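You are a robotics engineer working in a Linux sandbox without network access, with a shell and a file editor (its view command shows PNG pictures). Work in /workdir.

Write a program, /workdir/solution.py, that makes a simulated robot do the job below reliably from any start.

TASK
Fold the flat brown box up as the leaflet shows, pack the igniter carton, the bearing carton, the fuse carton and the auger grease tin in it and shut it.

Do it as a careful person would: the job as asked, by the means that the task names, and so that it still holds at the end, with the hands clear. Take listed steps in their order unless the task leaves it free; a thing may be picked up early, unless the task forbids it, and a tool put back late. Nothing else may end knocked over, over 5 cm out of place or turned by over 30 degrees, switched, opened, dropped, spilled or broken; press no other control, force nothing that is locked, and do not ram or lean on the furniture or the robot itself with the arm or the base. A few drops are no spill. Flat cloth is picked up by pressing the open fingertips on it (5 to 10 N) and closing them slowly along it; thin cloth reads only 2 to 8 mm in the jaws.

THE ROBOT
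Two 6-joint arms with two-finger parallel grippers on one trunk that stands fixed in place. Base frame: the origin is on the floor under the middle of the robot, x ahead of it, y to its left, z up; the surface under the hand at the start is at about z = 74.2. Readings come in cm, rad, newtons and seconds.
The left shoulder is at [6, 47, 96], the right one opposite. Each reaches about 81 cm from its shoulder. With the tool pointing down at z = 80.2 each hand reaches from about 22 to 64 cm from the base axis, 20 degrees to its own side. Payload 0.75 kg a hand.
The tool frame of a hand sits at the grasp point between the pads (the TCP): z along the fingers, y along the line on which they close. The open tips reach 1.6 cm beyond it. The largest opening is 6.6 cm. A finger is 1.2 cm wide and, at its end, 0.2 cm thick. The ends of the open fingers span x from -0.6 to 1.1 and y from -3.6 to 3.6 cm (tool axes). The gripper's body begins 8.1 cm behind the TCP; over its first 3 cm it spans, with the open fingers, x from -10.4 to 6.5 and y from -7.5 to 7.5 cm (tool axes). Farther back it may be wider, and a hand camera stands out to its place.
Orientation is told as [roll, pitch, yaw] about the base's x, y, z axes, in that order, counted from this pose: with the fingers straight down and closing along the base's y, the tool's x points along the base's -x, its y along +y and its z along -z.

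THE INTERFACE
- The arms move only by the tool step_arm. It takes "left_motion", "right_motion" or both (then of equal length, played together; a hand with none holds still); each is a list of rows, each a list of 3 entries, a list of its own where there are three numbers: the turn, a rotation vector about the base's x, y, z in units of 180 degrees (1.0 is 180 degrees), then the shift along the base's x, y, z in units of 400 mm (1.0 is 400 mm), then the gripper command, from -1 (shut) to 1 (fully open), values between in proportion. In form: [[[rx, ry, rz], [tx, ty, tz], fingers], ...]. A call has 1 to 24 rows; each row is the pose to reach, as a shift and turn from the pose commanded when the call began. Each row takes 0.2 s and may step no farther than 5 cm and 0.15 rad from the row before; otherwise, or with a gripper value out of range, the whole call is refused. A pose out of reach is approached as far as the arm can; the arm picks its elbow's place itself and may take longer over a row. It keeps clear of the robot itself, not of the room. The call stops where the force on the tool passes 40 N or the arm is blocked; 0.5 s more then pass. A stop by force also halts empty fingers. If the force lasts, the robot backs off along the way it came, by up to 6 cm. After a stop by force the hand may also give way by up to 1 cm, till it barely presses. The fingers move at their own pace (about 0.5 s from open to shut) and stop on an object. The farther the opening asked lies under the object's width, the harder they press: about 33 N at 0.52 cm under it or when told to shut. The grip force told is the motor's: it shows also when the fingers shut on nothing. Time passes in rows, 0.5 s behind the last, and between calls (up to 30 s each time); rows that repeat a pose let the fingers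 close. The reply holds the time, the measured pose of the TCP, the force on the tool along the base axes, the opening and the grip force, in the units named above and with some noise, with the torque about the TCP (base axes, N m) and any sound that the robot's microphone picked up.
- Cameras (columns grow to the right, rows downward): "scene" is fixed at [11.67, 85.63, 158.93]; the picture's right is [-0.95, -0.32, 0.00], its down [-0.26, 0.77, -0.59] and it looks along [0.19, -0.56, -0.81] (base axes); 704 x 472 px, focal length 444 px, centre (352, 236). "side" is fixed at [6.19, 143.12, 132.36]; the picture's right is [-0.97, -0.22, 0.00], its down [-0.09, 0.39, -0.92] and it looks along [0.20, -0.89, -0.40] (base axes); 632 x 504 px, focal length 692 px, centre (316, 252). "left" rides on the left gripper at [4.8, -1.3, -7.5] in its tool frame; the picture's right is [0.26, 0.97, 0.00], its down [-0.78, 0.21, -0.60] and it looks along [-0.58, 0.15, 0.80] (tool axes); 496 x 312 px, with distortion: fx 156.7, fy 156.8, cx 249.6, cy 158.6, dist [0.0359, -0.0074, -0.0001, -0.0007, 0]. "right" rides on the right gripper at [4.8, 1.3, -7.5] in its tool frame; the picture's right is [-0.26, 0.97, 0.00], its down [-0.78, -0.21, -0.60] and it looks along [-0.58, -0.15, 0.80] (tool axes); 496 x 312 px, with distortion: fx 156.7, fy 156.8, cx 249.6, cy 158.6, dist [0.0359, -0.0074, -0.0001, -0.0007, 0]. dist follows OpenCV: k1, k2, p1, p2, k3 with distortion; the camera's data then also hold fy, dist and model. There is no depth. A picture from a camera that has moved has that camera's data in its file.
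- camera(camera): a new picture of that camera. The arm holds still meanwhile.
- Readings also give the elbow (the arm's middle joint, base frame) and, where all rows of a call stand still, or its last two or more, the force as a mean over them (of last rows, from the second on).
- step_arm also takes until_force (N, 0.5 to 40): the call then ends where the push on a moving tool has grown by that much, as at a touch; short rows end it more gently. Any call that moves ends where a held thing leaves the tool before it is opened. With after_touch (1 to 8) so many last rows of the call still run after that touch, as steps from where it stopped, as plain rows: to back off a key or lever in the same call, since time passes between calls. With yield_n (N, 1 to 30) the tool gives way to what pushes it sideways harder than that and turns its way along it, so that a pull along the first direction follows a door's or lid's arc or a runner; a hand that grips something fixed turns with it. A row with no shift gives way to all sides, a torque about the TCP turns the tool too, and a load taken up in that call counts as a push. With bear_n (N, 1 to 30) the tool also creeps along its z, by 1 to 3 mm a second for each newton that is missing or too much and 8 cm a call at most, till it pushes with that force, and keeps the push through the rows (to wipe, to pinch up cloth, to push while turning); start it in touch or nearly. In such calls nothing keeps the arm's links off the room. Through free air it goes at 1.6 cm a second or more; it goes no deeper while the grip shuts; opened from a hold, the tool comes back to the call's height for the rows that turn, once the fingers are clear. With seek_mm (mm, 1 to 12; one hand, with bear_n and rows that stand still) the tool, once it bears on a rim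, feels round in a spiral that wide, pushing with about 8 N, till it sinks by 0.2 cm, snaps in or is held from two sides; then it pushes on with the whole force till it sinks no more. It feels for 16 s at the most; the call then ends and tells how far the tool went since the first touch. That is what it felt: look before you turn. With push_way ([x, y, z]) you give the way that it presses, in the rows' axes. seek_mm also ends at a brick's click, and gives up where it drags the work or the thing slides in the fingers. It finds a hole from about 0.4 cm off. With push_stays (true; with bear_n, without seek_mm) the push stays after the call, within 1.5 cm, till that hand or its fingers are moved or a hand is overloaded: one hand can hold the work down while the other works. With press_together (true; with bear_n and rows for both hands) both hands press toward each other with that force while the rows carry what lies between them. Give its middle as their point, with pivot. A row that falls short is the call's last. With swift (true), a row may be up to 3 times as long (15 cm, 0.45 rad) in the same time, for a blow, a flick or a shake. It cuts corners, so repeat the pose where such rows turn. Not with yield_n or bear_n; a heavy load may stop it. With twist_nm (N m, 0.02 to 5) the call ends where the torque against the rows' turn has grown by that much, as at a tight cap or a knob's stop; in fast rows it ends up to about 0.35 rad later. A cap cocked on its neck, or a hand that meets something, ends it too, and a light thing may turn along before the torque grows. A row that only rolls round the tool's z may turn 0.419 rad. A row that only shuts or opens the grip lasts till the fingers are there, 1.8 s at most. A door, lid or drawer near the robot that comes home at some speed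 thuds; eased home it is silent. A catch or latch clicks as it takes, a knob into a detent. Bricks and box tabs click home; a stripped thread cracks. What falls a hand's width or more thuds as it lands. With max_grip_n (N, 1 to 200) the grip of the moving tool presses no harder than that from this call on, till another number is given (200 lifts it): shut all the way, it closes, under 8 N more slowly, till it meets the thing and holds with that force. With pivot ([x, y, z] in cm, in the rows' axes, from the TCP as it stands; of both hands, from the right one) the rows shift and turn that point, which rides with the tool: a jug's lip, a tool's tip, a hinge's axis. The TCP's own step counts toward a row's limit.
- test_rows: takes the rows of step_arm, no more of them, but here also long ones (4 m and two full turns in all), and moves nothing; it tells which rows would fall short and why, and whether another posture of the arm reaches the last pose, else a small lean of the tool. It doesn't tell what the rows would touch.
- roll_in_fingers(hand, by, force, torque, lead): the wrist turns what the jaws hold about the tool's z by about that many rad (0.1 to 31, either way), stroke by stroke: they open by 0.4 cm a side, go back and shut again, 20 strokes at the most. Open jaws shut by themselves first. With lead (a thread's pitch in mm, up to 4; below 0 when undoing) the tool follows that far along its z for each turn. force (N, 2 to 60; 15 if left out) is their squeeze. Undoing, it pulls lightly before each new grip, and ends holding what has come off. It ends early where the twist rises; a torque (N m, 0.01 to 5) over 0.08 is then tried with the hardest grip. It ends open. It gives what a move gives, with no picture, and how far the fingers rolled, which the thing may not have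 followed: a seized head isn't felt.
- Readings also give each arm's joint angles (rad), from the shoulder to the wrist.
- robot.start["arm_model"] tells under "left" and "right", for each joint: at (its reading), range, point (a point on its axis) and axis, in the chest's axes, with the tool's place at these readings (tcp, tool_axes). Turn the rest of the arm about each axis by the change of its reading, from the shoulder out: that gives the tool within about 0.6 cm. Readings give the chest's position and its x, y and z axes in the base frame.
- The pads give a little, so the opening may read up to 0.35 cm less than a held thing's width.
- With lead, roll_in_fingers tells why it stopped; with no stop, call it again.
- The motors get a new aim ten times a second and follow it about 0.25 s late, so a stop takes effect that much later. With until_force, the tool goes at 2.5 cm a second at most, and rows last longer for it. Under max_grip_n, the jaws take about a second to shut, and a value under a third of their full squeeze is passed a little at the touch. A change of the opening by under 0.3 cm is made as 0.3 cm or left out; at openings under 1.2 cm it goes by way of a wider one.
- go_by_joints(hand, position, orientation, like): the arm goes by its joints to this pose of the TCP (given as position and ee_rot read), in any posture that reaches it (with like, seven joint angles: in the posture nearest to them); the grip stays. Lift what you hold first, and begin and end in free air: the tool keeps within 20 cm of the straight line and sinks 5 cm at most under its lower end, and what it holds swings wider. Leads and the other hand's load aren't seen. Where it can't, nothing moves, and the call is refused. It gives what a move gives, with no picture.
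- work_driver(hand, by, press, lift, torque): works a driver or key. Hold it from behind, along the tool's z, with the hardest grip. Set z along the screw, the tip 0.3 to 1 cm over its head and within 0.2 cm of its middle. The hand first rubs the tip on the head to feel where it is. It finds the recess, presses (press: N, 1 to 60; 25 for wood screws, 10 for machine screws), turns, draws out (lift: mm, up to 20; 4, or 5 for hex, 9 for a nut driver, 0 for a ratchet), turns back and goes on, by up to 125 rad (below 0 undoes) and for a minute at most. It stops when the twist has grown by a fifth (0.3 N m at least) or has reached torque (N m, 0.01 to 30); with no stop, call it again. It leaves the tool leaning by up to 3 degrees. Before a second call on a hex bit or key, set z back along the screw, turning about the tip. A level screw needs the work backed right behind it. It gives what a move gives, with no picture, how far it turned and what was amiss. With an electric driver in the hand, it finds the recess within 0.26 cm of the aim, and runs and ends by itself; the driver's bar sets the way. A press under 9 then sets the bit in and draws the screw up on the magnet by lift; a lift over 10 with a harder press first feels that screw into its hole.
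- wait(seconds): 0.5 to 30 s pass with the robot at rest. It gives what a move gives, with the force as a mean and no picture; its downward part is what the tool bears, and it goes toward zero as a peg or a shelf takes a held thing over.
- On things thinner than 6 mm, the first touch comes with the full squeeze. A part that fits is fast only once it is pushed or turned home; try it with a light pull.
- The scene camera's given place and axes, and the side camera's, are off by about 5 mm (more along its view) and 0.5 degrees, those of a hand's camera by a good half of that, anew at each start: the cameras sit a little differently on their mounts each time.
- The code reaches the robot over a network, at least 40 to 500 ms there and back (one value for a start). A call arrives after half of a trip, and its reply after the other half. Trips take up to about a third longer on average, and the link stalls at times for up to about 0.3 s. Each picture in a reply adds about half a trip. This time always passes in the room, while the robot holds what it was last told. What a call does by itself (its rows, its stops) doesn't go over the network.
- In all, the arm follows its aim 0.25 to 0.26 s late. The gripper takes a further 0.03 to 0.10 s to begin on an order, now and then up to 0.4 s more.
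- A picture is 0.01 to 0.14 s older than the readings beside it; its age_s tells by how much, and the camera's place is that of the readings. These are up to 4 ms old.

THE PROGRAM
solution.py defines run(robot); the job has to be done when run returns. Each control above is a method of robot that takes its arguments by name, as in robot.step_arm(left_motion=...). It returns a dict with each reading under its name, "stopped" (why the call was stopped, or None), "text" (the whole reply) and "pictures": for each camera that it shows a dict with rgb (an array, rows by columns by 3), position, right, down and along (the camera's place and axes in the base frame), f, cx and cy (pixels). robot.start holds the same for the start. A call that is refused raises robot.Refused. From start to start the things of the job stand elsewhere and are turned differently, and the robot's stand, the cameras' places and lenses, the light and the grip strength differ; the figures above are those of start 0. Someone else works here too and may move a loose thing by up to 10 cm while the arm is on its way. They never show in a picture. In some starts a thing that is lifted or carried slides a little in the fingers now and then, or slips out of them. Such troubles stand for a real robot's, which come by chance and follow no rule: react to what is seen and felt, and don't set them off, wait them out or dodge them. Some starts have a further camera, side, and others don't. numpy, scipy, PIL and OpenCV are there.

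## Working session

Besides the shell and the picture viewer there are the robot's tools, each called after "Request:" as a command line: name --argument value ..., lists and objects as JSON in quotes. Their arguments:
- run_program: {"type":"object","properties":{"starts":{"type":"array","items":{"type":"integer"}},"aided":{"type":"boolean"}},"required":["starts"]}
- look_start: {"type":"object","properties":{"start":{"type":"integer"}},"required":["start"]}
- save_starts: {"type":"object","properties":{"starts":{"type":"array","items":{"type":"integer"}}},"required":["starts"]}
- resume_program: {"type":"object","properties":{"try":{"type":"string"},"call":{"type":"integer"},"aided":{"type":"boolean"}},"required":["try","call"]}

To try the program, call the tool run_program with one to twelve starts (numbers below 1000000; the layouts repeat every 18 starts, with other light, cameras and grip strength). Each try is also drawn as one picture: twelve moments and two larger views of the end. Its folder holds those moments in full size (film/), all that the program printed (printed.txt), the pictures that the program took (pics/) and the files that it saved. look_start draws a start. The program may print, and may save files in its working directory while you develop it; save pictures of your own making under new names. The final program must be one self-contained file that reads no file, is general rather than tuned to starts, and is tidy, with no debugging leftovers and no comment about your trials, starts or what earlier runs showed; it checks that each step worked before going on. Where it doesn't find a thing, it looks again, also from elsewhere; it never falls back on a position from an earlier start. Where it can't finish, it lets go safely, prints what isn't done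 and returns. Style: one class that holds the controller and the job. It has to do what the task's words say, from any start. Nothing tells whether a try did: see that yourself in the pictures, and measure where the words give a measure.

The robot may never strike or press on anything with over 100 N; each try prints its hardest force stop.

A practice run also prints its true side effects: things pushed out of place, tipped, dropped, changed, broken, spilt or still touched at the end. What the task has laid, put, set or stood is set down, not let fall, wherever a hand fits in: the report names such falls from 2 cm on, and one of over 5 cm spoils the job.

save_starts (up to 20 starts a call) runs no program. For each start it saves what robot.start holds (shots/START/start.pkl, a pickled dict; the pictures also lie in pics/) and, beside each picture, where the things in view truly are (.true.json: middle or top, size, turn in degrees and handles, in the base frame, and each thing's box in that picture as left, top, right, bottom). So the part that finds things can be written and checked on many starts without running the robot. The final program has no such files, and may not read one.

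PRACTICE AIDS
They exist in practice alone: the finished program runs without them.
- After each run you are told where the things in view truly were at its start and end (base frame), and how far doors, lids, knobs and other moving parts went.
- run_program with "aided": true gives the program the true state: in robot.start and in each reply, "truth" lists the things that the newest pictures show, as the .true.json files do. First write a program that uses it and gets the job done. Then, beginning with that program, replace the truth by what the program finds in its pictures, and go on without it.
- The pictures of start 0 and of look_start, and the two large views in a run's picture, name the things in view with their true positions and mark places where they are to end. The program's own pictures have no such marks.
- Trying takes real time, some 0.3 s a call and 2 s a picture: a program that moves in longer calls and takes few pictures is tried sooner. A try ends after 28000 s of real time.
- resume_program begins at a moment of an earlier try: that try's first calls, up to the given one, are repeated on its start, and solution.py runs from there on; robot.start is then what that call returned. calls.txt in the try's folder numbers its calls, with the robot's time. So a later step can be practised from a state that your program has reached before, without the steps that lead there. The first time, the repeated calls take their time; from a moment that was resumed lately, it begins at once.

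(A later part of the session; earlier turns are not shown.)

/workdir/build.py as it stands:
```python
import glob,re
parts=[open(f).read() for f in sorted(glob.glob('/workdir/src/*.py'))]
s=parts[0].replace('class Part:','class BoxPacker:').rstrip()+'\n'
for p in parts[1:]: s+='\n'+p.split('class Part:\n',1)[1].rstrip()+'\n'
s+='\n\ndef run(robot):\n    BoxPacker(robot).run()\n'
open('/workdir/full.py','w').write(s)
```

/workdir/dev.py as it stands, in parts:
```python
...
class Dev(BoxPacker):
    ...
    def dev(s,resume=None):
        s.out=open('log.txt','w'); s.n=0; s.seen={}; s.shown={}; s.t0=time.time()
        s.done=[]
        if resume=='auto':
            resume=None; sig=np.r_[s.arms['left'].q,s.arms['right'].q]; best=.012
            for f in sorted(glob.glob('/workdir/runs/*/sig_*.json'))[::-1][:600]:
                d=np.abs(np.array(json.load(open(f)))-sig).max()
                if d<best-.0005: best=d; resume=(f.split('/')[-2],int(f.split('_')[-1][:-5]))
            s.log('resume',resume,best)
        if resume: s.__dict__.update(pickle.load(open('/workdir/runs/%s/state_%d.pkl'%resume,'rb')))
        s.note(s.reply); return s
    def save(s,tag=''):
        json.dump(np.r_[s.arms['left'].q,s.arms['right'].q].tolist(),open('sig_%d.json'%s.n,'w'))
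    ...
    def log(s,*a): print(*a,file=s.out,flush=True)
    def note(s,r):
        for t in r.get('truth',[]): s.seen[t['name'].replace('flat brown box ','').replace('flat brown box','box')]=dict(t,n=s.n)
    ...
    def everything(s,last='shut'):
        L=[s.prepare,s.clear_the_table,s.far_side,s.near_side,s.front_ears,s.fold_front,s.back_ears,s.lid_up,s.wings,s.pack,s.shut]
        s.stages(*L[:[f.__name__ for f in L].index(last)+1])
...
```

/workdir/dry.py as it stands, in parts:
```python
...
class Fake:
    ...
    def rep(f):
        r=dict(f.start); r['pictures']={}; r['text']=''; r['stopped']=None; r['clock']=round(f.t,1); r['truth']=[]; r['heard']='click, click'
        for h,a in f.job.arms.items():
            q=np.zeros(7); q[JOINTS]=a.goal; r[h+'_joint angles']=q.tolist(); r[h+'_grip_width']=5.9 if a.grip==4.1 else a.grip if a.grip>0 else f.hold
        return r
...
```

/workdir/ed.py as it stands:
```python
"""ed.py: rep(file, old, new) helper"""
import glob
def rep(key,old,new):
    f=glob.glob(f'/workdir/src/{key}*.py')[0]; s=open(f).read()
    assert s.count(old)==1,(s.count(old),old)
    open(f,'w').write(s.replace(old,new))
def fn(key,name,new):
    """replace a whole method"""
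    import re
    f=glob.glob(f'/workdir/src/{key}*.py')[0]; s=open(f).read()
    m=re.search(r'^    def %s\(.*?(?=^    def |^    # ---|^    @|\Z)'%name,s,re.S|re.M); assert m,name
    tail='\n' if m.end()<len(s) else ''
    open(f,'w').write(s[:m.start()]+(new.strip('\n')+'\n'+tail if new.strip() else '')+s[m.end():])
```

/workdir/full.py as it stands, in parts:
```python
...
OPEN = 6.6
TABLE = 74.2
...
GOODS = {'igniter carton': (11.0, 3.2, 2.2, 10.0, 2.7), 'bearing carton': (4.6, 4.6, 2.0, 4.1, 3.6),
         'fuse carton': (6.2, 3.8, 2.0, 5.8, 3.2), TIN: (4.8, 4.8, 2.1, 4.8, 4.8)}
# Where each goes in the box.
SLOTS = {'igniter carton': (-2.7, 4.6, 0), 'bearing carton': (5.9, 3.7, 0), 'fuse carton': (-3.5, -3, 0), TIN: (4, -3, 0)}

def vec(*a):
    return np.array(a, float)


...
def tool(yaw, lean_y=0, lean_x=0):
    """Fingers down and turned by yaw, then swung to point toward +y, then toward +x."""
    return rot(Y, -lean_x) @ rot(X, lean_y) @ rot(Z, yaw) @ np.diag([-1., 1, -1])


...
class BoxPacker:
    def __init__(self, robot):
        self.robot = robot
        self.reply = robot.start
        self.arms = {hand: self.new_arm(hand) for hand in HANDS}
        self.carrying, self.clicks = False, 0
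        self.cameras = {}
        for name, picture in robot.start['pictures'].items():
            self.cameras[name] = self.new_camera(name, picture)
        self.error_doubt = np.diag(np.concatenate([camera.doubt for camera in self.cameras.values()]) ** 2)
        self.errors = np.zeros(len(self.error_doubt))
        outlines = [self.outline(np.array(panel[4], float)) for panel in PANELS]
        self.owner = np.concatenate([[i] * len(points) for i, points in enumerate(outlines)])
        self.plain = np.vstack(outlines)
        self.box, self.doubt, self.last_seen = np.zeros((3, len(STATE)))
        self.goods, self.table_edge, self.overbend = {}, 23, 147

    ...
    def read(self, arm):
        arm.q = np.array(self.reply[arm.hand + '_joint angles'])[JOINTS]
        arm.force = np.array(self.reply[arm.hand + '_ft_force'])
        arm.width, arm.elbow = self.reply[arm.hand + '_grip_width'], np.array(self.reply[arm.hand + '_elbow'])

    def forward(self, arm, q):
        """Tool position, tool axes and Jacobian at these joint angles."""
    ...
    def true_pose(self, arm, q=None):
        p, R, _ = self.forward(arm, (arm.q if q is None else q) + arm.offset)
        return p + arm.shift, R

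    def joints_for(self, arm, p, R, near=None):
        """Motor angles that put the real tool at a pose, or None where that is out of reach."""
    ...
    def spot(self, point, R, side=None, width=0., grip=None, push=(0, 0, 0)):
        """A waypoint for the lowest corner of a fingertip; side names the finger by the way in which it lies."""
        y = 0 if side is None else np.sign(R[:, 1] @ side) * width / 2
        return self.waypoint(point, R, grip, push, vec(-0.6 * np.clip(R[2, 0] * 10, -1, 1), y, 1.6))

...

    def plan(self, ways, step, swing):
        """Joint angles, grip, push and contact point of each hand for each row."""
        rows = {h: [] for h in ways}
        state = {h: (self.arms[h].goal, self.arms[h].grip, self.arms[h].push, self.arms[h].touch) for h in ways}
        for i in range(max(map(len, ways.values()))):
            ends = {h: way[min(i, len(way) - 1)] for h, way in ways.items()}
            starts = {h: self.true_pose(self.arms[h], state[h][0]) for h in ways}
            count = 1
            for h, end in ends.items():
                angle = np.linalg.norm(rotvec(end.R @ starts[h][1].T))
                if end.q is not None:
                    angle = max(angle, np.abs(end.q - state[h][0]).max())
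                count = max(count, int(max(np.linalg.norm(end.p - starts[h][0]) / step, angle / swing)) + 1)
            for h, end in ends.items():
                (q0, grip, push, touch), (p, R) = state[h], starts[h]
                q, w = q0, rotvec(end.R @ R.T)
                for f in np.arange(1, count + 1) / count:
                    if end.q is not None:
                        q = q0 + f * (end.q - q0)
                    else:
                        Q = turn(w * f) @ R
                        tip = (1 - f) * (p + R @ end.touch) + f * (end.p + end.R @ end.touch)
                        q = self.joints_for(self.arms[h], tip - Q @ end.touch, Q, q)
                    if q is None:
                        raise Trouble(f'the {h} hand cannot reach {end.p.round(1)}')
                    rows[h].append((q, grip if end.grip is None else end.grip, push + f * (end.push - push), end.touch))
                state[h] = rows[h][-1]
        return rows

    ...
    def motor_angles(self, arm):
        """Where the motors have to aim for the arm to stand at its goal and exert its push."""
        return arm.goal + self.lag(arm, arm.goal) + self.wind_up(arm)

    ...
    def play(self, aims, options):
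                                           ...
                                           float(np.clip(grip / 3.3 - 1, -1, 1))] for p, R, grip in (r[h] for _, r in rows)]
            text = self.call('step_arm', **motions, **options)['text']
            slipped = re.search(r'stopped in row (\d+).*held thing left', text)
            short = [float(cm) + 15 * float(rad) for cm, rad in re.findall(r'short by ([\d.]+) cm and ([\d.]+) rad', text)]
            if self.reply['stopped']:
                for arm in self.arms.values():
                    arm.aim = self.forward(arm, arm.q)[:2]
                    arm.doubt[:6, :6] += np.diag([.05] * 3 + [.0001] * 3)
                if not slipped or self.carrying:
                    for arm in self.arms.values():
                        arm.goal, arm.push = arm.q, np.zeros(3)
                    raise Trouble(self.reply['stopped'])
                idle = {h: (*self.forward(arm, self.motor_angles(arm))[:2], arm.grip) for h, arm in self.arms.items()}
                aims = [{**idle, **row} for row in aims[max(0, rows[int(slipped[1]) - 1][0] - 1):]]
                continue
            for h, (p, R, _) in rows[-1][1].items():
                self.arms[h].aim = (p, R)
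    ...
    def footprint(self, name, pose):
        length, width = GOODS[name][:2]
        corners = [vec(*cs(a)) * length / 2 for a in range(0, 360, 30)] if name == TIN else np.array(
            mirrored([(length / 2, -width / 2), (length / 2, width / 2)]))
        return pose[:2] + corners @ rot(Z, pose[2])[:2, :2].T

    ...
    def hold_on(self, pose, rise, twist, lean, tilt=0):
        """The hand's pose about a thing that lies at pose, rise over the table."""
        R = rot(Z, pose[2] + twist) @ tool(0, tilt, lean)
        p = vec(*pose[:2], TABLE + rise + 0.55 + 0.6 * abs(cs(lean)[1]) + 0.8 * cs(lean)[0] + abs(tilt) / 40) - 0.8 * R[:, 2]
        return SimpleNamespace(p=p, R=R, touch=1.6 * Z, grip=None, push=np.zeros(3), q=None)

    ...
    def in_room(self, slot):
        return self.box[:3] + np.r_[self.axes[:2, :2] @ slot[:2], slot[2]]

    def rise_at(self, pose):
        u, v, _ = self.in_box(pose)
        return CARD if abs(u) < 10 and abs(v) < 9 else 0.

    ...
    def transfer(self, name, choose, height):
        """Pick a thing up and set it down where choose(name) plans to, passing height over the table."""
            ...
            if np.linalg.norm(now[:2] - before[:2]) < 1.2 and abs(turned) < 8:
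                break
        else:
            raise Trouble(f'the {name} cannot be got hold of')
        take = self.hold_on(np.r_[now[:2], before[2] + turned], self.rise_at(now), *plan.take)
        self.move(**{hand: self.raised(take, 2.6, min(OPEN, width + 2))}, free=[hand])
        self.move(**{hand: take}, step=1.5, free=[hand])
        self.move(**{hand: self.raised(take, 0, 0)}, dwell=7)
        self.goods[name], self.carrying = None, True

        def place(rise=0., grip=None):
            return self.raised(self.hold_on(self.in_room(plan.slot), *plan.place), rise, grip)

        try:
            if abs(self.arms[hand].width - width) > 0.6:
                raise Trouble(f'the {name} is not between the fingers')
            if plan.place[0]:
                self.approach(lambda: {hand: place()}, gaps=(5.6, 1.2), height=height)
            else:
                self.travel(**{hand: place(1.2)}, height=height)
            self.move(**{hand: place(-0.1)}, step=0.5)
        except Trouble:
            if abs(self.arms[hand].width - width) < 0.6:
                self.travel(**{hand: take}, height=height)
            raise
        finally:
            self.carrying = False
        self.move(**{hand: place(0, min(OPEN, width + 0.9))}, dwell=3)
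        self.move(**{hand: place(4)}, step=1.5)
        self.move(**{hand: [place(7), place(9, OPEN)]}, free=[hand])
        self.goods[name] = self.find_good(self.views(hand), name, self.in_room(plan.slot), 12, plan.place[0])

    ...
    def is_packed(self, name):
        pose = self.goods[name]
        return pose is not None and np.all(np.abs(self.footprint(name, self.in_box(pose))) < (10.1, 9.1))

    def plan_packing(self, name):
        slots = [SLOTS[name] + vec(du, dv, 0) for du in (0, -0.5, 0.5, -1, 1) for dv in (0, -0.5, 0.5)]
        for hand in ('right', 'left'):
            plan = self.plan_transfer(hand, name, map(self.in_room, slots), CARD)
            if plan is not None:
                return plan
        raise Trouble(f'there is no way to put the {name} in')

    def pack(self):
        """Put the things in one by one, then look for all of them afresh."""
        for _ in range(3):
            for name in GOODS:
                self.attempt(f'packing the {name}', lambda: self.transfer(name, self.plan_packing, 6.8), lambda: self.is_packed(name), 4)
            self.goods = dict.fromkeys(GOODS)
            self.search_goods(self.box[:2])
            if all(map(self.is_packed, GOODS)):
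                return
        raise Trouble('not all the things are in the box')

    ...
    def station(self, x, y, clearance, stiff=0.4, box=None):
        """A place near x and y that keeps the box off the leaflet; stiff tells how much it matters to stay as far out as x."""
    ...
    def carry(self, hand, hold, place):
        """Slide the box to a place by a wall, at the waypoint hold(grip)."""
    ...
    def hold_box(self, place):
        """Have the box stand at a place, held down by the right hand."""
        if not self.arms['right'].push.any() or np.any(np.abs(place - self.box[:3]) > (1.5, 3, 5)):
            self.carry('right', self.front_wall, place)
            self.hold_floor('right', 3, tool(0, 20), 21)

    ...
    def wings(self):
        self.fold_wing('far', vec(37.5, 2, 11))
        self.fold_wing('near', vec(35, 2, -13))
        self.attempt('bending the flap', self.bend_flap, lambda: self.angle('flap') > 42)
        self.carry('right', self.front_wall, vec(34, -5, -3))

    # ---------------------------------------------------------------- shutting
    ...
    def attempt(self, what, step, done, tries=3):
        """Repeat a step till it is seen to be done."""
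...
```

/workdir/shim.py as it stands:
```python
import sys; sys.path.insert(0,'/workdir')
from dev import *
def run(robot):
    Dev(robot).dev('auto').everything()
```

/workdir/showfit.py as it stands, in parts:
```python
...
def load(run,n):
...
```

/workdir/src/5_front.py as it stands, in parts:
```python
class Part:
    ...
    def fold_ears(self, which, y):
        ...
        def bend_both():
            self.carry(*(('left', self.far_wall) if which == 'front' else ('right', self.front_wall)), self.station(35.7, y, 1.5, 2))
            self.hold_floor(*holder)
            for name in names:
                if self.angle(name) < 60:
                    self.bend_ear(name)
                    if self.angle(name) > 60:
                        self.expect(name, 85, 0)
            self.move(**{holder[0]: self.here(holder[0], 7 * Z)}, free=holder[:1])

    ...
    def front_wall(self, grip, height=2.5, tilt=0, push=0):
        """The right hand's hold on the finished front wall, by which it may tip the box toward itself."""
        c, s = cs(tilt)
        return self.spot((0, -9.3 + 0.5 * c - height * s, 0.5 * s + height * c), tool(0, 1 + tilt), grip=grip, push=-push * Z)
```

```bash
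cd /workdir && cat > t.py <<'E'
from dev import *
for run,n,st in(('074_start13',566,13),('074_start9',606,9),('074_start15',None,15),('074_start17',None,17)):
    if n is None: n=int([l for l in open(f'runs/{run}/log.txt') if l.startswith('== wings')][0].split()[3])
    s=Dev(SimpleNamespace(start=pickle.load(open(f'/workdir/shots/{st}/start.pkl','rb'))))
    s.__dict__.update(pickle.load(open(f'runs/{run}/state_{n}.pkl','rb')))
    for name in GOODS:
        plan=s.plan_packing(name); arm=s.arms[plan.hand]
        take=s.hold_on(s.goods[name],0,*plan.take); place=s.hold_on(s.in_room(plan.slot),*plan.place)
        L=TABLE+6.8+1.6
        q0=s.joints_for(arm,np.r_[take.p[:2],L],take.R); q1=s.joints_for(arm,np.r_[place.p[:2],L],place.R)
        loc=(np.c_[s.footprint(name,s.goods[name]),np.full(len(s.footprint(name,s.goods[name])),TABLE)]-take.p)@take.R
        o=[]
        for f in np.linspace(0,1,7):
            p,R=s.true_pose(arm,q0+f*(q1-q0)); o.append((p+loc@R.T)[:,2].min()-TABLE)
        print(run,name[:5],s.goods[name].round(),plan.take,np.round(o,1),np.degrees(q1-q0).round())
        s.goods[name]=s.in_room(plan.slot)
E
python3 t.py
```

```text
074_start13 ignit [ 27. -30. 180.] (180, 0, 0) [6.2 6.9 7.2 7.3 7.2 6.8 6.2] [ 22.  43. -74.  -0.  31.  25.]
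074_start13 beari [ 27. -23. 180.] (0, 22, 0) [6.1 4.8 4.  4.1 4.  4.7 6.1] [ 20.  27. -49. -38.  -3. 223.]
074_start13 fuse  [ 40. -22.   8.] (0, 0, 0) [6.2 6.3 6.3 6.3 6.3 6.3 6.2] [ 23.   7. -13.   0.   6.  34.]
074_start13 auger [ 27. -37.  90.] (300, 0, 0) [6.2 7.  7.4 7.5 7.3 6.9 6.3] [ 27.  42. -70.   0.  27.  -0.]
074_start9 ignit [ 35. -38. 180.] (180, 0, 0) [6.2 6.6 6.9 6.9 6.8 6.6 6.2] [ 44.  36. -62.   0.  27.  47.]
074_start9 beari [ 22. -26.  27.] (0, -32, 0) [6.2 4.5 3.6 3.4 3.6 4.5 6.2] [  19.   22.  -42.  -47.  -19. -106.]
074_start9 fuse  [ 30. -31. 180.] (180, 0, 0) [6.2 6.5 6.6 6.7 6.6 6.5 6.2] [ 25.  25. -42.   0.  17.  27.]
074_start9 auger [ 29. -23.  90.] (320, 0, 0) [6.2 6.5 6.6 6.6 6.6 6.4 6.3] [  5.  26. -45.  -0.  19.  -2.]
074_start15 ignit [ 30. -30. 176.] (180, 0, 0) [6.2 6.7 7.  7.  6.9 6.7 6.2] [ 26.  38. -66.  -0.  28.  26.]
074_start15 beari [ 35. -23.  90.] (270, 12, 0) [6.2 6.4 6.6 6.7 6.6 6.4 6.2] [ 13.  34. -61.   3.  30.  10.]
074_start15 fuse  [ 27. -23. 180.] (180, 0, 0) [6.2 6.4 6.5 6.5 6.5 6.4 6.2] [ 10.  21. -36.  -0.  15.  13.]
074_start15 auger [ 27. -37.  90.] (300, 0, 0) [6.2 6.9 7.3 7.4 7.3 6.9 6.3] [ 26.  41. -67.   0.  27.  -1.]
074_start17 ignit [ 27. -36. 180.] (180, 0, 0) [6.2 7.1 7.5 7.6 7.5 7.  6.2] [ 34.  47. -79.   0.  32.  37.]
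074_start17 beari [ 25. -22.  85.] (90, 12, 0) [6.2 5.9 5.7 5.7 5.7 5.8 6.2] [ 11.  35. -63. -23.  14. 202.]
074_start17 fuse  [ 27. -30. 180.] (180, 0, 0) [6.2 6.6 6.8 6.8 6.7 6.5 6.2] [ 20.  29. -47.   0.  19.  23.]
074_start17 auger [ 33. -23.  14.] (40, 0, 0) [6.2 6.4 6.5 6.5 6.5 6.4 6.3] [  9.  22. -40.   0.  17.   7.]
```

```bash
cd /workdir && ls runs | tail -n 45 | tr '\n' ' '; echo; head -n 20 runs/068_start14/log.txt | cut -c1-200; cat > t.py <<'E'
import glob,re,pickle,json,numpy as np
# jumps of things between consecutive truth notes
for d in sorted(glob.glob('runs/0[67]*')):
    try: L=open(d+'/texts.txt').read().split('\n')
    except: continue
    last=None
    for l in L:
        m=re.search(r'^(\d+) (\S+) (\S+) .* x=(\S+) y=(\S+)',l)
        if not m: continue
        p=np.array([float(m[4]),float(m[5])])
        if last is not None and np.linalg.norm(p-last)>2.5: 
            H=eval(re.search(r'\{.*\}',l)[0])
            if all(v[0][2]>4.5 for v in H.values()) : print(d,m[1],m[2],last,p,[v[0] for v in H.values()])
        last=p
E
python3 t.py | head -n 40 | cut -c1-200
```

```text
059_start14 059_start3 059_start9 060_start9 061_start9 062_start9 063_start9 064_start9 065_start0 065_start14 065_start3 065_start5 066_start3 067_start0 067_start14 067_start3 067_start5 068_start0 068_start14 068_start3 068_start5 069_start3 070_start3 071_start0 071_start14 071_start3 071_start7 072_start1 072_start2 072_start6 072_start7 073_start1 073_start10 073_start11 073_start12 073_start2 073_start5 073_start6 073_start8 074_start13 074_start15 074_start16 074_start17 074_start4 074_start9 
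resume None 0.012
== prepare saved 12 clock None real 21
FAILED Trouble('the igniter carton is not to be seen') ['clear_the_table:862', 'search_good:784']
x=33.8 y=18.7 yaw=-8.31
runs/070_start3 521 step_arm [37.4  3.8] [32.4  5.5] [[8.8, 21.1, 13.5], [-3.6, -11.6, 21.8]]
runs/070_start3 588 step_arm [34.8  1.9] [39.2  3.2] [[-8.6, 21.4, 13.4], [1.5, -11.7, 22.0]]
runs/070_start3 638 step_arm [39.7  1.3] [36.6 -2.4] [[-9.9, 22.3, 12.6], [0.8, -9.9, 22.5]]
runs/074_start13 588 step_arm [34.5 -4.1] [37.5  5.6] [[-1.8, 30.8, 28.2], [5.2, -2.1, 6.1]]
runs/074_start9 627 step_arm [34.  -4.5] [34.1  8.4] [[-1.5, 31.9, 28.2], [6.0, 3.7, 6.3]]
```

```bash
cd /workdir && grep -n "carrying\|front_wall" src/*.py | cut -c1-170 && cat > e1.py <<'E'
from ed import *
rep('0',"        self.carrying, self.clicks = False, 0\n","        self.carrying, self.clicks = None, 0\n")
rep('1','''                        q = q0 + f * (end.q - q0)
''','''                        q = self.swung(self.arms[h], q0, end.q, f)
''')
rep('1','''    def plan(self, ways, step, swing):
''','''    def swung(self, arm, start, end, share):
        """Joint angles on the way from start to end, lifted where the fingertips or their load would dip."""
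        points = np.array([(0, -3.3, 1.6), (0, 3.3, 1.6)]) if self.carrying is None else self.carrying
        q = start + share * (end - start)
        poses = [self.true_pose(arm, joints) for joints in (start, end, q)]
        *ends, now = (np.min(p[2] + points @ R[2]) for p, R in poses)
        lifted = self.joints_for(arm, poses[2][0] + (min(ends) - now) * Z, poses[2][1], q) if now < min(ends) - 0.1 else None
        return q if lifted is None else lifted

    def plan(self, ways, step, swing):
''')
rep('1',"if not slipped or self.carrying:","if not slipped or self.carrying is not None:")
rep('3',"        self.goods[name], self.carrying = None, True\n","""        base = np.insert(self.footprint(name, now), 2, TABLE + self.rise_at(now), axis=1)
        self.goods[name], self.carrying = None, (base - take.p) @ take.R
""")
rep('3',"            self.carrying = False\n","            self.carrying = None\n")
rep('3','''            for name in GOODS:
                self.attempt(f'packing the {name}', lambda: self.transfer(name, self.plan_packing, 6.8), lambda: self.is_packed(name), 4)
''','''            for name in GOODS:
                self.attempt(f'packing the {name}', lambda: put_in(name), lambda: self.is_packed(name), 4)
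''')
rep('3','''        """Put the things in one by one, then look for all of them afresh."""
''','''        """Put the things in one by one, then look for all of them afresh."""
        def put_in(name):
            if np.any(np.abs(self.box[:3] - PACKING_PLACE) > (2, 2, 7)):
                self.bring(PACKING_PLACE)
                self.goods = dict.fromkeys(GOODS)
            self.transfer(name, self.plan_packing, 7.8)

''')
rep('0',"# Where each goes in the box.\n","# Where the box stands to be packed and shut, and where each thing goes in it.\nPACKING_PLACE = np.array([34., -5, -3])\n")
rep('6',"        self.carry('right', self.front_wall, vec(34, -5, -3))\n","        self.attempt('bringing the box nearer', lambda: self.bring(PACKING_PLACE), lambda: np.all(np.abs(self.box[:3] - PACKING_PLACE) < (2, 2, 7)))\n")
rep('6',"            self.carry('right', self.front_wall, place)\n","            self.bring(place)\n")
rep('5',"""            self.carry(*(('left', self.far_wall) if which == 'front' else ('right', self.front_wall)), self.station(35.7, y, 1.5, 2))
""","""            place = self.station(35.7, y, 1.5, 2)
            self.carry('left', self.far_wall, place) if which == 'front' else self.bring(place)
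""")
s=open('src/5_front.py').read().rstrip()+'''

    def bring(self, place):
        """Slide the box to a place by its front wall, with the hand stretched out where it is too far for an upright one."""
        if np.hypot(*(self.front_wall(0).p - self.arms['right'].points[1])[:2]) > 55.5:
            self.carry('right', lambda grip: self.spot((-4, -8.8, 2.8), tool(0, 1, 30), grip=grip), place)
        self.carry('right', self.front_wall, place)
'''
open('src/5_front.py','w').write(s)
E
python3 e1.py && python3 build.py && python3 dry.py 13 9 | grep "START\|shut\|BACK\|FAILED\|>\|pack" | cut -c1-220
```

```text
src/0_head.py:96:        self.carrying, self.clicks = False, 0
src/1_arms.py:196:                if not slipped or self.carrying:
src/3_goods.py:172:        self.goods[name], self.carrying = None, True
src/3_goods.py:190:            self.carrying = False
src/5_front.py:45:            self.carry(*(('left', self.far_wall) if which == 'front' else ('right', self.front_wall)), self.station(35.7, y, 1.5, 2))
src/5_front.py:158:    def front_wall(self, grip, height=2.5, tilt=0, push=0):
src/6_lid.py:19:            self.approach(lambda: {'right': self.front_wall(3, 1), 'left': finger(4, 4, 5)}, gaps=(5.5, 2, 0), height=7, max_grip_n=200)
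src/6_lid.py:20:            self.move(right=self.front_wall(0, 1), dwell=3)
src/6_lid.py:21:            self.move(right=[self.front_wall(0, 1, tilt, 6) for tilt in (10, 16)], dwell=3)
src/6_lid.py:23:            self.move(right=self.front_wall(0, 1, 0, 6))
src/6_lid.py:24:            self.move(right=self.front_wall(3, 1), dwell=2)
src/6_lid.py:25:            self.move(right=self.front_wall(3, 7))
src/6_lid.py:112:            self.carry('right', self.front_wall, place)
src/6_lid.py:131:        self.carry('right', self.front_wall, vec(34, -5, -3))
START 13
== prepare calls 4 pics 8 clock 15 l j2<4 j3>85 j5>56 j4<16 j6<86 r j2<16 j3>81 j5>45 j4<20 j6<69
  > auger [ 48.  -3. 100.] -> [ 33. -23.   0.] right (340, 22, 0)
== clear_the_table calls 31 pics 14 clock 64 r j2<54 j3>61 j5>31 j4<20 j6<154
== far_side calls 95 pics 52 clock 195 l j2<48 j3>69 j5>19 j4<80 j6<165 r j2<59 j3>52 j5>21 j4<82 j6<151 hands 2.6 sweep_side
== near_side calls 143 pics 73 clock 277 l j2<43 j3>79 j5>18 j4<61 j6<152 r j2<53 j3>72 j5>20 j4<50 j6<63 hands 3.0 break_side lstand 0.8 shut rstand 0.6 shut
== front_ears calls 169 pics 97 clock 341 l j2<43 j3>80 j5>22 j4<62 j6<120 r j2<57 j3>55 j5>19 j4<44 j6<74 hands 3.2 bend_ear rstand 0.5 bend_ear
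== fold_front calls 203 pics 114 clock 401 l j2<46 j3>73 j5>27 j4<62 j6<116 r j2<52 j3>62 j5>29 j4<59 j6<56 hands 2.3 lift_front
== back_ears calls 229 pics 138 clock 461 r j2<49 j3>64 j5>32 j4<29 j6<56 l j2<47 j3>77 j5>17 j4<62 j6<102 lstand 0.7 bend_ear
== lid_up calls 247 pics 148 clock 497 l j2<35 j3>55 j5>39 j4<62 j6<54 r j2<43 j3>75 j5>32 j4<29 j6<52
== wings calls 322 pics 210 clock 633 r j2<55 j3>54 j5>40 j4<18 j6<68 l j2<35 j3>88 j5>30 j4<76 j6<105
  > beari [ 27. -23.   0.] -> [5.9 3.7 0. ] right (180, 12, 0)
== pack calls 365 pics 231 clock 707 r j2<52 j3>59 j5>36 j4<17 j6<145
== shut calls 383 pics 242 clock 752 l j2<34 j3>89 j5>30 j4<79 j6<140 r j2<31 j3>64 j5>28 j4<94 j6<56
START 9
== prepare calls 4 pics 8 clock 15 l j2<24 j3>68 j5>56 j4<16 j6<86 r j2<16 j3>85 j5>45 j4<20 j6<69
  > auger [ 25. -14. -73.] -> [ 30. -25.   0.] right (220, 12, 0)
== clear_the_table calls 23 pics 12 clock 49 r j2<49 j3>67 j5>20 j4<23 j6<108
== far_side calls 79 pics 43 clock 165 l j2<47 j3>71 j5>20 j4<84 j6<167 r j2<60 j3>49 j5>21 j4<82 j6<146 hands 2.7 sweep_side
== near_side calls 127 pics 64 clock 247 l j2<47 j3>73 j5>17 j4<62 j6<168 r j2<55 j3>69 j5>26 j4<48 j6<91 lleaf 0.7 carry hands 2.9 break_side lstand 0.6 shut
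== front_ears calls 153 pics 88 clock 312 l j2<46 j3>74 j5>22 j4<63 j6<143 r j2<59 j3>52 j5>20 j4<44 j6<78 lleaf 1.0 carry hands 3.2 bend_ear
== fold_front calls 187 pics 105 clock 372 l j2<46 j3>73 j5>25 j4<64 j6<117 r j2<52 j3>61 j5>31 j4<56 j6<54 lleaf 1.3 lift_front hands 2.3 lift_front
== back_ears calls 213 pics 129 clock 432 r j2<49 j3>63 j5>33 j4<30 j6<53 l j2<46 j3>78 j5>16 j4<64 j6<100 lleaf 1.4 bend_ear lstand 0.3 bend_ear
== lid_up calls 231 pics 139 clock 468 l j2<35 j3>54 j5>38 j4<66 j6<56 r j2<43 j3>73 j5>33 j4<30 j6<49
== wings calls 306 pics 201 clock 604 r j2<55 j3>54 j5>40 j4<18 j6<68 l j2<35 j3>88 j5>30 j4<76 j6<105 lleaf 0.2 bend_wing
  > beari [  22.  -26. -153.] -> [5.9 3.7 0. ] right (180, -32, 0)
== pack calls 349 pics 222 clock 685 r j2<50 j3>64 j5>30 j4<40 j6<124
== shut calls 367 pics 233 clock 730 l j2<34 j3>89 j5>30 j4<79 j6<140 r j2<31 j3>64 j5>28 j4<94 j6<56
```

```bash
cd /workdir && cat > solution.py <<'E'
import sys; sys.path.insert(0,'/workdir')
from dev import *
def run(robot):
    s=Dev(robot).dev(('074_start13',566)); s.carrying=None; s.reply=robot.start
    for a in s.arms.values():
        s.read(a); a.goal=a.q; a.aim=s.forward(a,s.motor_angles(a))[:2]; a.grip=OPEN; a.doubt[:6,:6]+=np.diag([.3]*3+[.001]*3)
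    s.box[:3]=37.6,7.3,26.7; s.last_seen=s.box.copy(); s.goods=dict.fromkeys(GOODS)
    s.everything()
E
```

```text
(no output)
```

Request:
resume_program --try "074_start13" --call 633 --aided true

```text
start 13: the program ran to its end; ended at 989 s after 93 calls; force stops 0; side effects: none; picture: runs/075_start13/film.png
truly, at the start (base frame, cm): flat brown box middle [44.7, 22.0, 74.3], turned -12.0 degrees; igniter carton middle [28.3, -7.6, 75.3], turned 7.0 degrees; flat brown box inside top [44.7, 22.2, 74.5], turned -12.0 degrees; bearing carton middle [38.4, -11.9, 75.2], turned 160.0 degrees; fuse carton middle [40.4, -22.1, 75.2], turned 9.0 degrees; auger grease tin middle [48.5, -3.1, 75.3], turned 100.0 degrees; flat brown box left side middle [32.3, 24.6, 74.3], turned to 0.0 degrees (shut 90.0, open 0.0); flat brown box left front ear middle [29.9, 13.1, 74.3], turned to -0.0 degrees (shut 90.0, open 0.0); flat brown box inner wall middle [41.2, 5.3, 74.3], turned to 0.0 degrees (shut 90.0, open 0.0); flat brown box left back ear middle [34.7, 36.0, 74.3], turned to 0.0 degrees (shut 90.0, open 0.0); flat brown box front wall middle [42.3, 10.7, 74.3], turned to -0.0 degrees (shut 90.0, open 0.0); flat brown box back wall middle [47.1, 33.4, 74.3], turned to -0.0 degrees (shut 90.0, open 0.0); flat brown box wall top middle [41.7, 7.9, 74.3], turned to -0.0 degrees (shut 90.0, open 0.0); flat brown box right side middle [57.0, 19.4, 74.3], turned to 0.0 degrees (shut 90.0, open 0.0); flat brown box right front ear middle [54.6, 8.0, 74.3], turned to -0.0 degrees (shut 90.0, open 0.0); flat brown box left lid wing middle [38.1, 47.0, 74.3], turned to 0.0 degrees (shut 90.0, open 0.0)
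truly, at the end (base frame, cm): flat brown box inside top [34.3, -4.4, 74.5], turned -2.0 degrees; flat brown box wall top middle [33.9, -13.5, 79.3], turned to 81.1 degrees (shut 90.0, open 0.0); flat brown box front wall middle [33.9, -13.8, 76.8], turned to 89.5 degrees (shut 90.0, open 0.0); flat brown box inner wall middle [34.0, -13.1, 76.9], turned to 98.0 degrees (shut 90.0, open 0.0); flat brown box back wall middle [34.7, 4.6, 76.8], turned to 87.6 degrees (shut 90.0, open 0.0); flat brown box lid flap middle [34.0, -12.6, 76.6], turned to 85.1 degrees (shut 90.0, open 0.0); flat brown box lid middle [34.3, -3.9, 78.9], turned to 94.6 degrees (shut 90.0, open 0.0); flat brown box left side middle [24.2, -4.2, 76.8], turned to 90.8 degrees (shut 90.0, open 0.0); flat brown box right side middle [44.5, -5.0, 76.8], turned to 89.8 degrees (shut 90.0, open 0.0); box leaflet middle [74.0, 23.0, 87.5], turned -90.0 degrees
truly, parts that move: flat brown box left side turns from 90 (shut) to 0 (open) degrees: 0 at the start, 0 to 145.9 on the way, 90.8 at the end; flat brown box left front ear turns from 90 (shut) to 0 (open) degrees: -0 at the start, -27 to 159 on the way, 89.6 at the end; flat brown box inner wall turns from 90 (shut) to 0 (open) degrees: 0 at the start, 0 to 110.1 on the way, 98 at the end; flat brown box left back ear turns from 90 (shut) to 0 (open) degrees: 0 at the start, -27 to 162.8 on the way, 90 at the end; flat brown box front wall turns from 90 (shut) to 0 (open) degrees: -0 at the start, -1 to 90.5 on the way, 89.5 at the end; flat brown box back wall turns from 90 (shut) to 0 (open) degrees: -0 at the start, -0.6 to 90.5 on the way, 87.6 at the end; flat brown box wall top turns from 90 (shut) to 0 (open) degrees: -0 at the start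, -0 to 97.6 on the way, 81.1 at the end; flat brown box right side turns from 90 (shut) to 0 (open) degrees: 0 at the start, 0 to 145.5 on the way, 89.8 at the end
```

```bash
cd /workdir && cut -c1-200 runs/075_start13/log.txt; cp shim.py solution.py; python3 - <<'E'
import re
s=open('/workdir/dev.py').read()
s=s.replace("        s.note(s.reply); return s\n","        if s.carrying is False: s.carrying=None\n        s.note(s.reply); return s\n")
open('/workdir/dev.py','w').write(s)
E
```

```text
#580 carry 33.9 -4.7 -2.0 e[-0.3  0.3  0.2] q=0.98 FW=90 WT=82(79) IW=98 BW=25 L=10 LF=56 fS=90 fFE=90 fBE=85 fW=95 nS=90 nFE=90 nBE=85(90) nW=96
== pack saved 630 clock None real 78
#644 shut_lid 34.1 -4.7 -1.8 e[-0.1  0.3  0.1] q=0.99 BW=91 L=66
#659 shut_lid 34.1 -4.4 -2.3 e[-0.2  0.2 -0.2] q=1.00 BW=88 L=91(95) LF=85~15
== shut saved 659 clock None real 144
```

View /workdir/runs/075_start13/film.png

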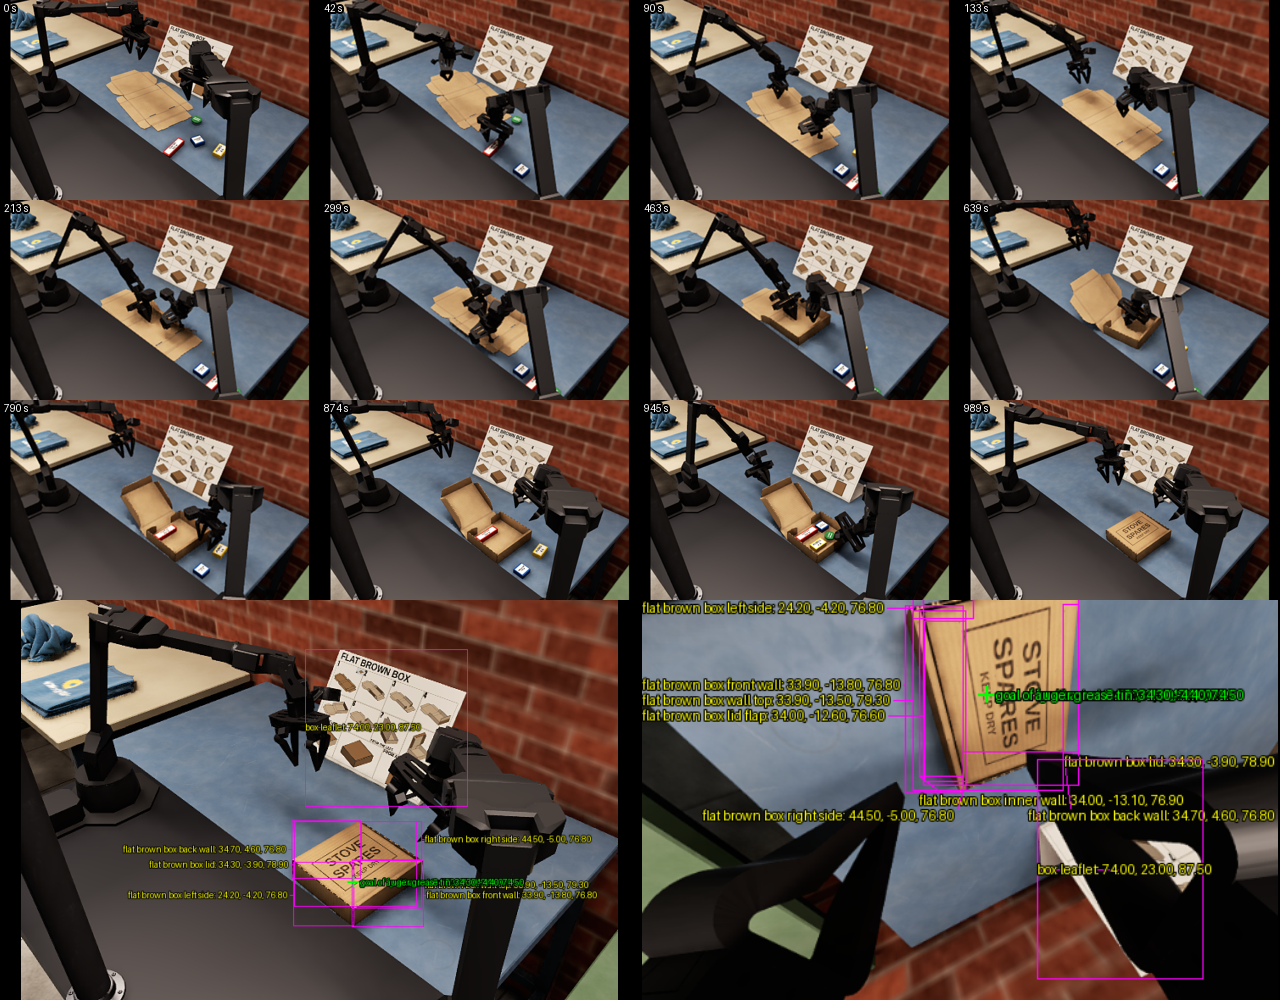

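Request:
run_program --starts '[18,19,20,21,22,23,24,25,26,27,28,29]' --aided true

```text
start 18: the program ran to its end; ended at 1227 s after 703 calls; force stops 0; side effects: none; picture: runs/076_start18/film.png
truly, at the start (base frame, cm): flat brown box middle [31.2, 32.9, 74.3], turned -3.0 degrees; igniter carton middle [24.9, -4.1, 75.3], turned -105.0 degrees; flat brown box inside top [31.2, 33.0, 74.5], turned -3.0 degrees; bearing carton middle [33.6, -17.2, 75.2], turned 5.0 degrees; fuse carton middle [45.9, 7.2, 75.2], turned 137.0 degrees; auger grease tin middle [47.9, -8.9, 75.3], turned 30.0 degrees; flat brown box right front ear middle [43.2, 20.5, 74.3], turned to -0.0 degrees (shut 90.0, open 0.0); flat brown box right side middle [43.8, 32.2, 74.3], turned to 0.0 degrees (shut 90.0, open 0.0); flat brown box front wall middle [30.7, 21.2, 74.3], turned to -0.0 degrees (shut 90.0, open 0.0); flat brown box wall top middle [30.5, 18.5, 74.3], turned to -0.0 degrees (shut 90.0, open 0.0); flat brown box inner wall middle [30.4, 15.7, 74.3], turned to 0.0 degrees (shut 90.0, open 0.0); flat brown box right back ear middle [44.4, 43.8, 74.3], turned to 0.0 degrees (shut 90.0, open 0.0); flat brown box back wall middle [31.8, 44.5, 74.3], turned to -0.0 degrees (shut 90.0, open 0.0); flat brown box left front ear middle [18.1, 21.7, 74.3], turned to -0.0 degrees (shut 90.0, open 0.0); box leaflet middle [66.6, 29.3, 87.5], turned -101.0 degrees; flat brown box left side middle [18.6, 33.5, 74.3], turned to 0.0 degrees (shut 90.0, open 0.0)
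truly, at the end (base frame, cm): flat brown box middle [34.7, -3.6, 74.3], turned -3.0 degrees; flat brown box inside top [34.8, -3.5, 74.5], turned -3.0 degrees; flat brown box wall top middle [34.2, -12.5, 79.3], turned to 83.3 degrees (shut 90.0, open 0.0); flat brown box front wall middle [34.2, -12.8, 76.8], turned to 89.5 degrees (shut 90.0, open 0.0); flat brown box inner wall middle [34.3, -12.1, 76.9], turned to 95.8 degrees (shut 90.0, open 0.0); flat brown box lid flap middle [34.3, -11.6, 76.6], turned to 85.2 degrees (shut 90.0, open 0.0); flat brown box back wall middle [35.3, 5.6, 76.8], turned to 87.6 degrees (shut 90.0, open 0.0); flat brown box lid middle [34.8, -2.9, 78.9], turned to 94.6 degrees (shut 90.0, open 0.0); flat brown box left side middle [24.6, -3.0, 76.8], turned to 90.3 degrees (shut 90.0, open 0.0); flat brown box right lid wing middle [44.3, -3.7, 77.0], turned to 94.8 degrees (shut 90.0, open 0.0); flat brown box right side middle [44.9, -4.2, 76.8], turned to 89.9 degrees (shut 90.0, open 0.0); box leaflet middle [66.6, 29.3, 87.5], turned -101.0 degrees
truly, parts that move: flat brown box right front ear turns from 90 (shut) to 0 (open) degrees: -0 at the start, -27 to 158.1 on the way, 89.6 at the end; flat brown box right side turns from 90 (shut) to 0 (open) degrees: 0 at the start, 0 to 146.1 on the way, 89.9 at the end; flat brown box front wall turns from 90 (shut) to 0 (open) degrees: -0 at the start, -0.4 to 90 on the way, 89.5 at the end; flat brown box wall top turns from 90 (shut) to 0 (open) degrees: -0 at the start, -0 to 97.6 on the way, 83.3 at the end; flat brown box inner wall turns from 90 (shut) to 0 (open) degrees: 0 at the start, 0 to 110.1 on the way, 95.8 at the end; flat brown box right back ear turns from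 90 (shut) to 0 (open) degrees: 0 at the start, -27 to 162.5 on the way, 89.4 at the end; flat brown box back wall turns from 90 (shut) to 0 (open) degrees: -0 at the start, -0.4 to 90.5 on the way, 87.6 at the end; flat brown box left front ear turns from 90 (shut) to 0 (open) degrees: -0 at the start, -46 to 156.6 on the way, 89.6 at the end

start 19: the program ran to its end; ended at 1062 s after 727 calls; force stops 0; side effects: none; picture: runs/076_start19/film.png
truly, at the start (base frame, cm): flat brown box middle [43.3, 11.5, 74.3], turned 9.0 degrees; igniter carton middle [39.8, -28.2, 75.3], turned 156.0 degrees; flat brown box inside top [43.2, 11.7, 74.5], turned 9.0 degrees; bearing carton middle [59.5, -22.8, 75.2], turned 118.0 degrees; fuse carton middle [44.1, -19.2, 75.2], turned -176.0 degrees; auger grease tin middle [36.7, -40.7, 75.3], turned -98.0 degrees; flat brown box left front ear middle [32.8, -2.1, 74.3], turned to -0.0 degrees (shut 90.0, open 0.0); flat brown box left side middle [30.8, 9.5, 74.3], turned to 0.0 degrees (shut 90.0, open 0.0); flat brown box front wall middle [45.2, 0.1, 74.3], turned to -0.0 degrees (shut 90.0, open 0.0); flat brown box wall top middle [45.6, -2.7, 74.3], turned to -0.0 degrees (shut 90.0, open 0.0); flat brown box inner wall middle [46.1, -5.4, 74.3], turned to 0.0 degrees (shut 90.0, open 0.0); flat brown box left back ear middle [28.9, 20.9, 74.3], turned to 0.0 degrees (shut 90.0, open 0.0); flat brown box back wall middle [41.3, 23.0, 74.3], turned to -0.0 degrees (shut 90.0, open 0.0); flat brown box right front ear middle [57.6, 2.0, 74.3], turned to -0.0 degrees (shut 90.0, open 0.0); flat brown box right side middle [55.7, 13.6, 74.3], turned to 0.0 degrees (shut 90.0, open 0.0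); flat brown box right back ear middle [53.8, 25.0, 74.3], turned to 0.0 degrees (shut 90.0, open 0.0)
truly, at the end (base frame, cm): flat brown box middle [34.1, -5.9, 74.3], turned -3.0 degrees; flat brown box inside top [34.1, -5.7, 74.5], turned -3.0 degrees; flat brown box wall top middle [33.6, -14.7, 79.3], turned to 85.0 degrees (shut 90.0, open 0.0); flat brown box front wall middle [33.5, -15.0, 76.8], turned to 89.4 degrees (shut 90.0, open 0.0); flat brown box inner wall middle [33.6, -14.3, 76.9], turned to 94.2 degrees (shut 90.0, open 0.0); flat brown box lid flap middle [33.6, -13.9, 76.6], turned to 85.1 degrees (shut 90.0, open 0.0); flat brown box back wall middle [34.6, 3.4, 76.8], turned to 87.6 degrees (shut 90.0, open 0.0); flat brown box lid middle [34.1, -5.2, 78.9], turned to 94.6 degrees (shut 90.0, open 0.0); flat brown box left side middle [24.0, -5.3, 76.8], turned to 90.4 degrees (shut 90.0, open 0.0); flat brown box right side middle [44.2, -6.5, 76.8], turned to 90.3 degrees (shut 90.0, open 0.0); box leaflet middle [76.7, 14.2, 87.5], turned -83.0 degrees
truly, parts that move: flat brown box left front ear turns from 90 (shut) to 0 (open) degrees: -0 at the start, -33.1 to 157.6 on the way, 89.6 at the end; flat brown box left side turns from 90 (shut) to 0 (open) degrees: 0 at the start, 0 to 147.7 on the way, 90.4 at the end; flat brown box front wall turns from 90 (shut) to 0 (open) degrees: -0 at the start, -0.1 to 90.4 on the way, 89.4 at the end; flat brown box wall top turns from 90 (shut) to 0 (open) degrees: -0 at the start, -0 to 97.7 on the way, 85 at the end; flat brown box inner wall turns from 90 (shut) to 0 (open) degrees: 0 at the start, 0 to 109.3 on the way, 94.2 at the end; flat brown box left back ear turns from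 90 (shut) to 0 (open) degrees: 0 at the start, -33 to 162.5 on the way, 89.5 at the end; flat brown box back wall turns from 90 (shut) to 0 (open) degrees: -0 at the start, -0.7 to 90.5 on the way, 87.6 at the end; flat brown box right front ear turns from 90 (shut) to 0 (open) degrees: -0 at the start, -16.8 to 157.9 on the way, 89.6 at the end

start 20: the program ran to its end; ended at 948 s after 632 calls; force stops 0; side effects: none; picture: runs/076_start20/film.png
truly, at the start (base frame, cm): flat brown box middle [34.2, 27.7, 74.3], turned 4.0 degrees; igniter carton middle [37.6, -15.4, 75.3], turned 122.0 degrees; flat brown box inside top [34.2, 27.9, 74.5], turned 4.0 degrees; bearing carton middle [24.6, -11.0, 75.2], turned -21.0 degrees; fuse carton middle [25.6, 0.9, 75.2], turned 69.0 degrees; auger grease tin middle [44.5, 2.8, 75.3], turned 21.0 degrees; flat brown box back wall middle [33.5, 39.3, 74.3], turned to -0.0 degrees (shut 90.0, open 0.0); flat brown box right side middle [46.8, 28.5, 74.3], turned to 0.0 degrees (shut 90.0, open 0.0); flat brown box right back ear middle [46.1, 40.0, 74.3], turned to 0.0 degrees (shut 90.0, open 0.0); flat brown box front wall middle [34.9, 16.1, 74.3], turned to -0.0 degrees (shut 90.0, open 0.0); box leaflet middle [60.0, 43.4, 87.5], turned -87.0 degrees; flat brown box left side middle [21.6, 26.9, 74.3], turned to 0.0 degrees (shut 90.0, open 0.0); flat brown box inner wall middle [35.3, 10.6, 74.3], turned to 0.0 degrees (shut 90.0, open 0.0); flat brown box right front ear middle [47.5, 16.7, 74.3], turned to -0.0 degrees (shut 90.0, open 0.0); flat brown box left back ear middle [20.9, 38.5, 74.3], turned to 0.0 degrees (shut 90.0, open 0.0); flat brown box wall top middle [35.1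, 13.3, 74.3], turned to -0.0 degrees (shut 90.0, open 0.0)
truly, at the end (base frame, cm): flat brown box inside top [33.4, -5.3, 74.5], turned -3.0 degrees; flat brown box wall top middle [33.0, -14.3, 79.3], turned to 82.8 degrees (shut 90.0, open 0.0); flat brown box front wall middle [33.0, -14.6, 76.8], turned to 89.5 degrees (shut 90.0, open 0.0); flat brown box inner wall middle [33.0, -13.9, 76.9], turned to 96.3 degrees (shut 90.0, open 0.0); flat brown box lid flap middle [33.0, -13.4, 76.6], turned to 85.1 degrees (shut 90.0, open 0.0); flat brown box back wall middle [33.9, 3.8, 76.8], turned to 87.6 degrees (shut 90.0, open 0.0); flat brown box lid middle [33.5, -4.7, 78.9], turned to 94.6 degrees (shut 90.0, open 0.0); flat brown box left side middle [23.4, -4.9, 76.8], turned to 91.3 degrees (shut 90.0, open 0.0); flat brown box right side middle [43.6, -5.9, 76.8], turned to 89.8 degrees (shut 90.0, open 0.0)
truly, parts that move: flat brown box back wall turns from 90 (shut) to 0 (open) degrees: -0 at the start, -0.3 to 90.5 on the way, 87.6 at the end; flat brown box right side turns from 90 (shut) to 0 (open) degrees: 0 at the start, 0 to 147.1 on the way, 89.8 at the end; flat brown box right back ear turns from 90 (shut) to 0 (open) degrees: 0 at the start, -29.3 to 165.8 on the way, 90 at the end; flat brown box front wall turns from 90 (shut) to 0 (open) degrees: -0 at the start, -0.7 to 90.7 on the way, 89.5 at the end; flat brown box left side turns from 90 (shut) to 0 (open) degrees: 0 at the start, 0 to 147.8 on the way, 91.3 at the end; flat brown box inner wall turns from 90 (shut) to 0 (open) degrees: 0 at the start, 0 to 109.7 on the way, 96.3 at the end; flat brown box right front ear turns from 90 (shut) to 0 (open) degrees: -0 at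 the start, -29.4 to 156.7 on the way, 89.6 at the end; flat brown box left back ear turns from 90 (shut) to 0 (open) degrees: 0 at the start, -33.5 to 163.3 on the way, 90 at the end

start 21: the program ran to its end; ended at 932 s after 654 calls; force stops 0; side effects: none; picture: runs/076_start21/film.png
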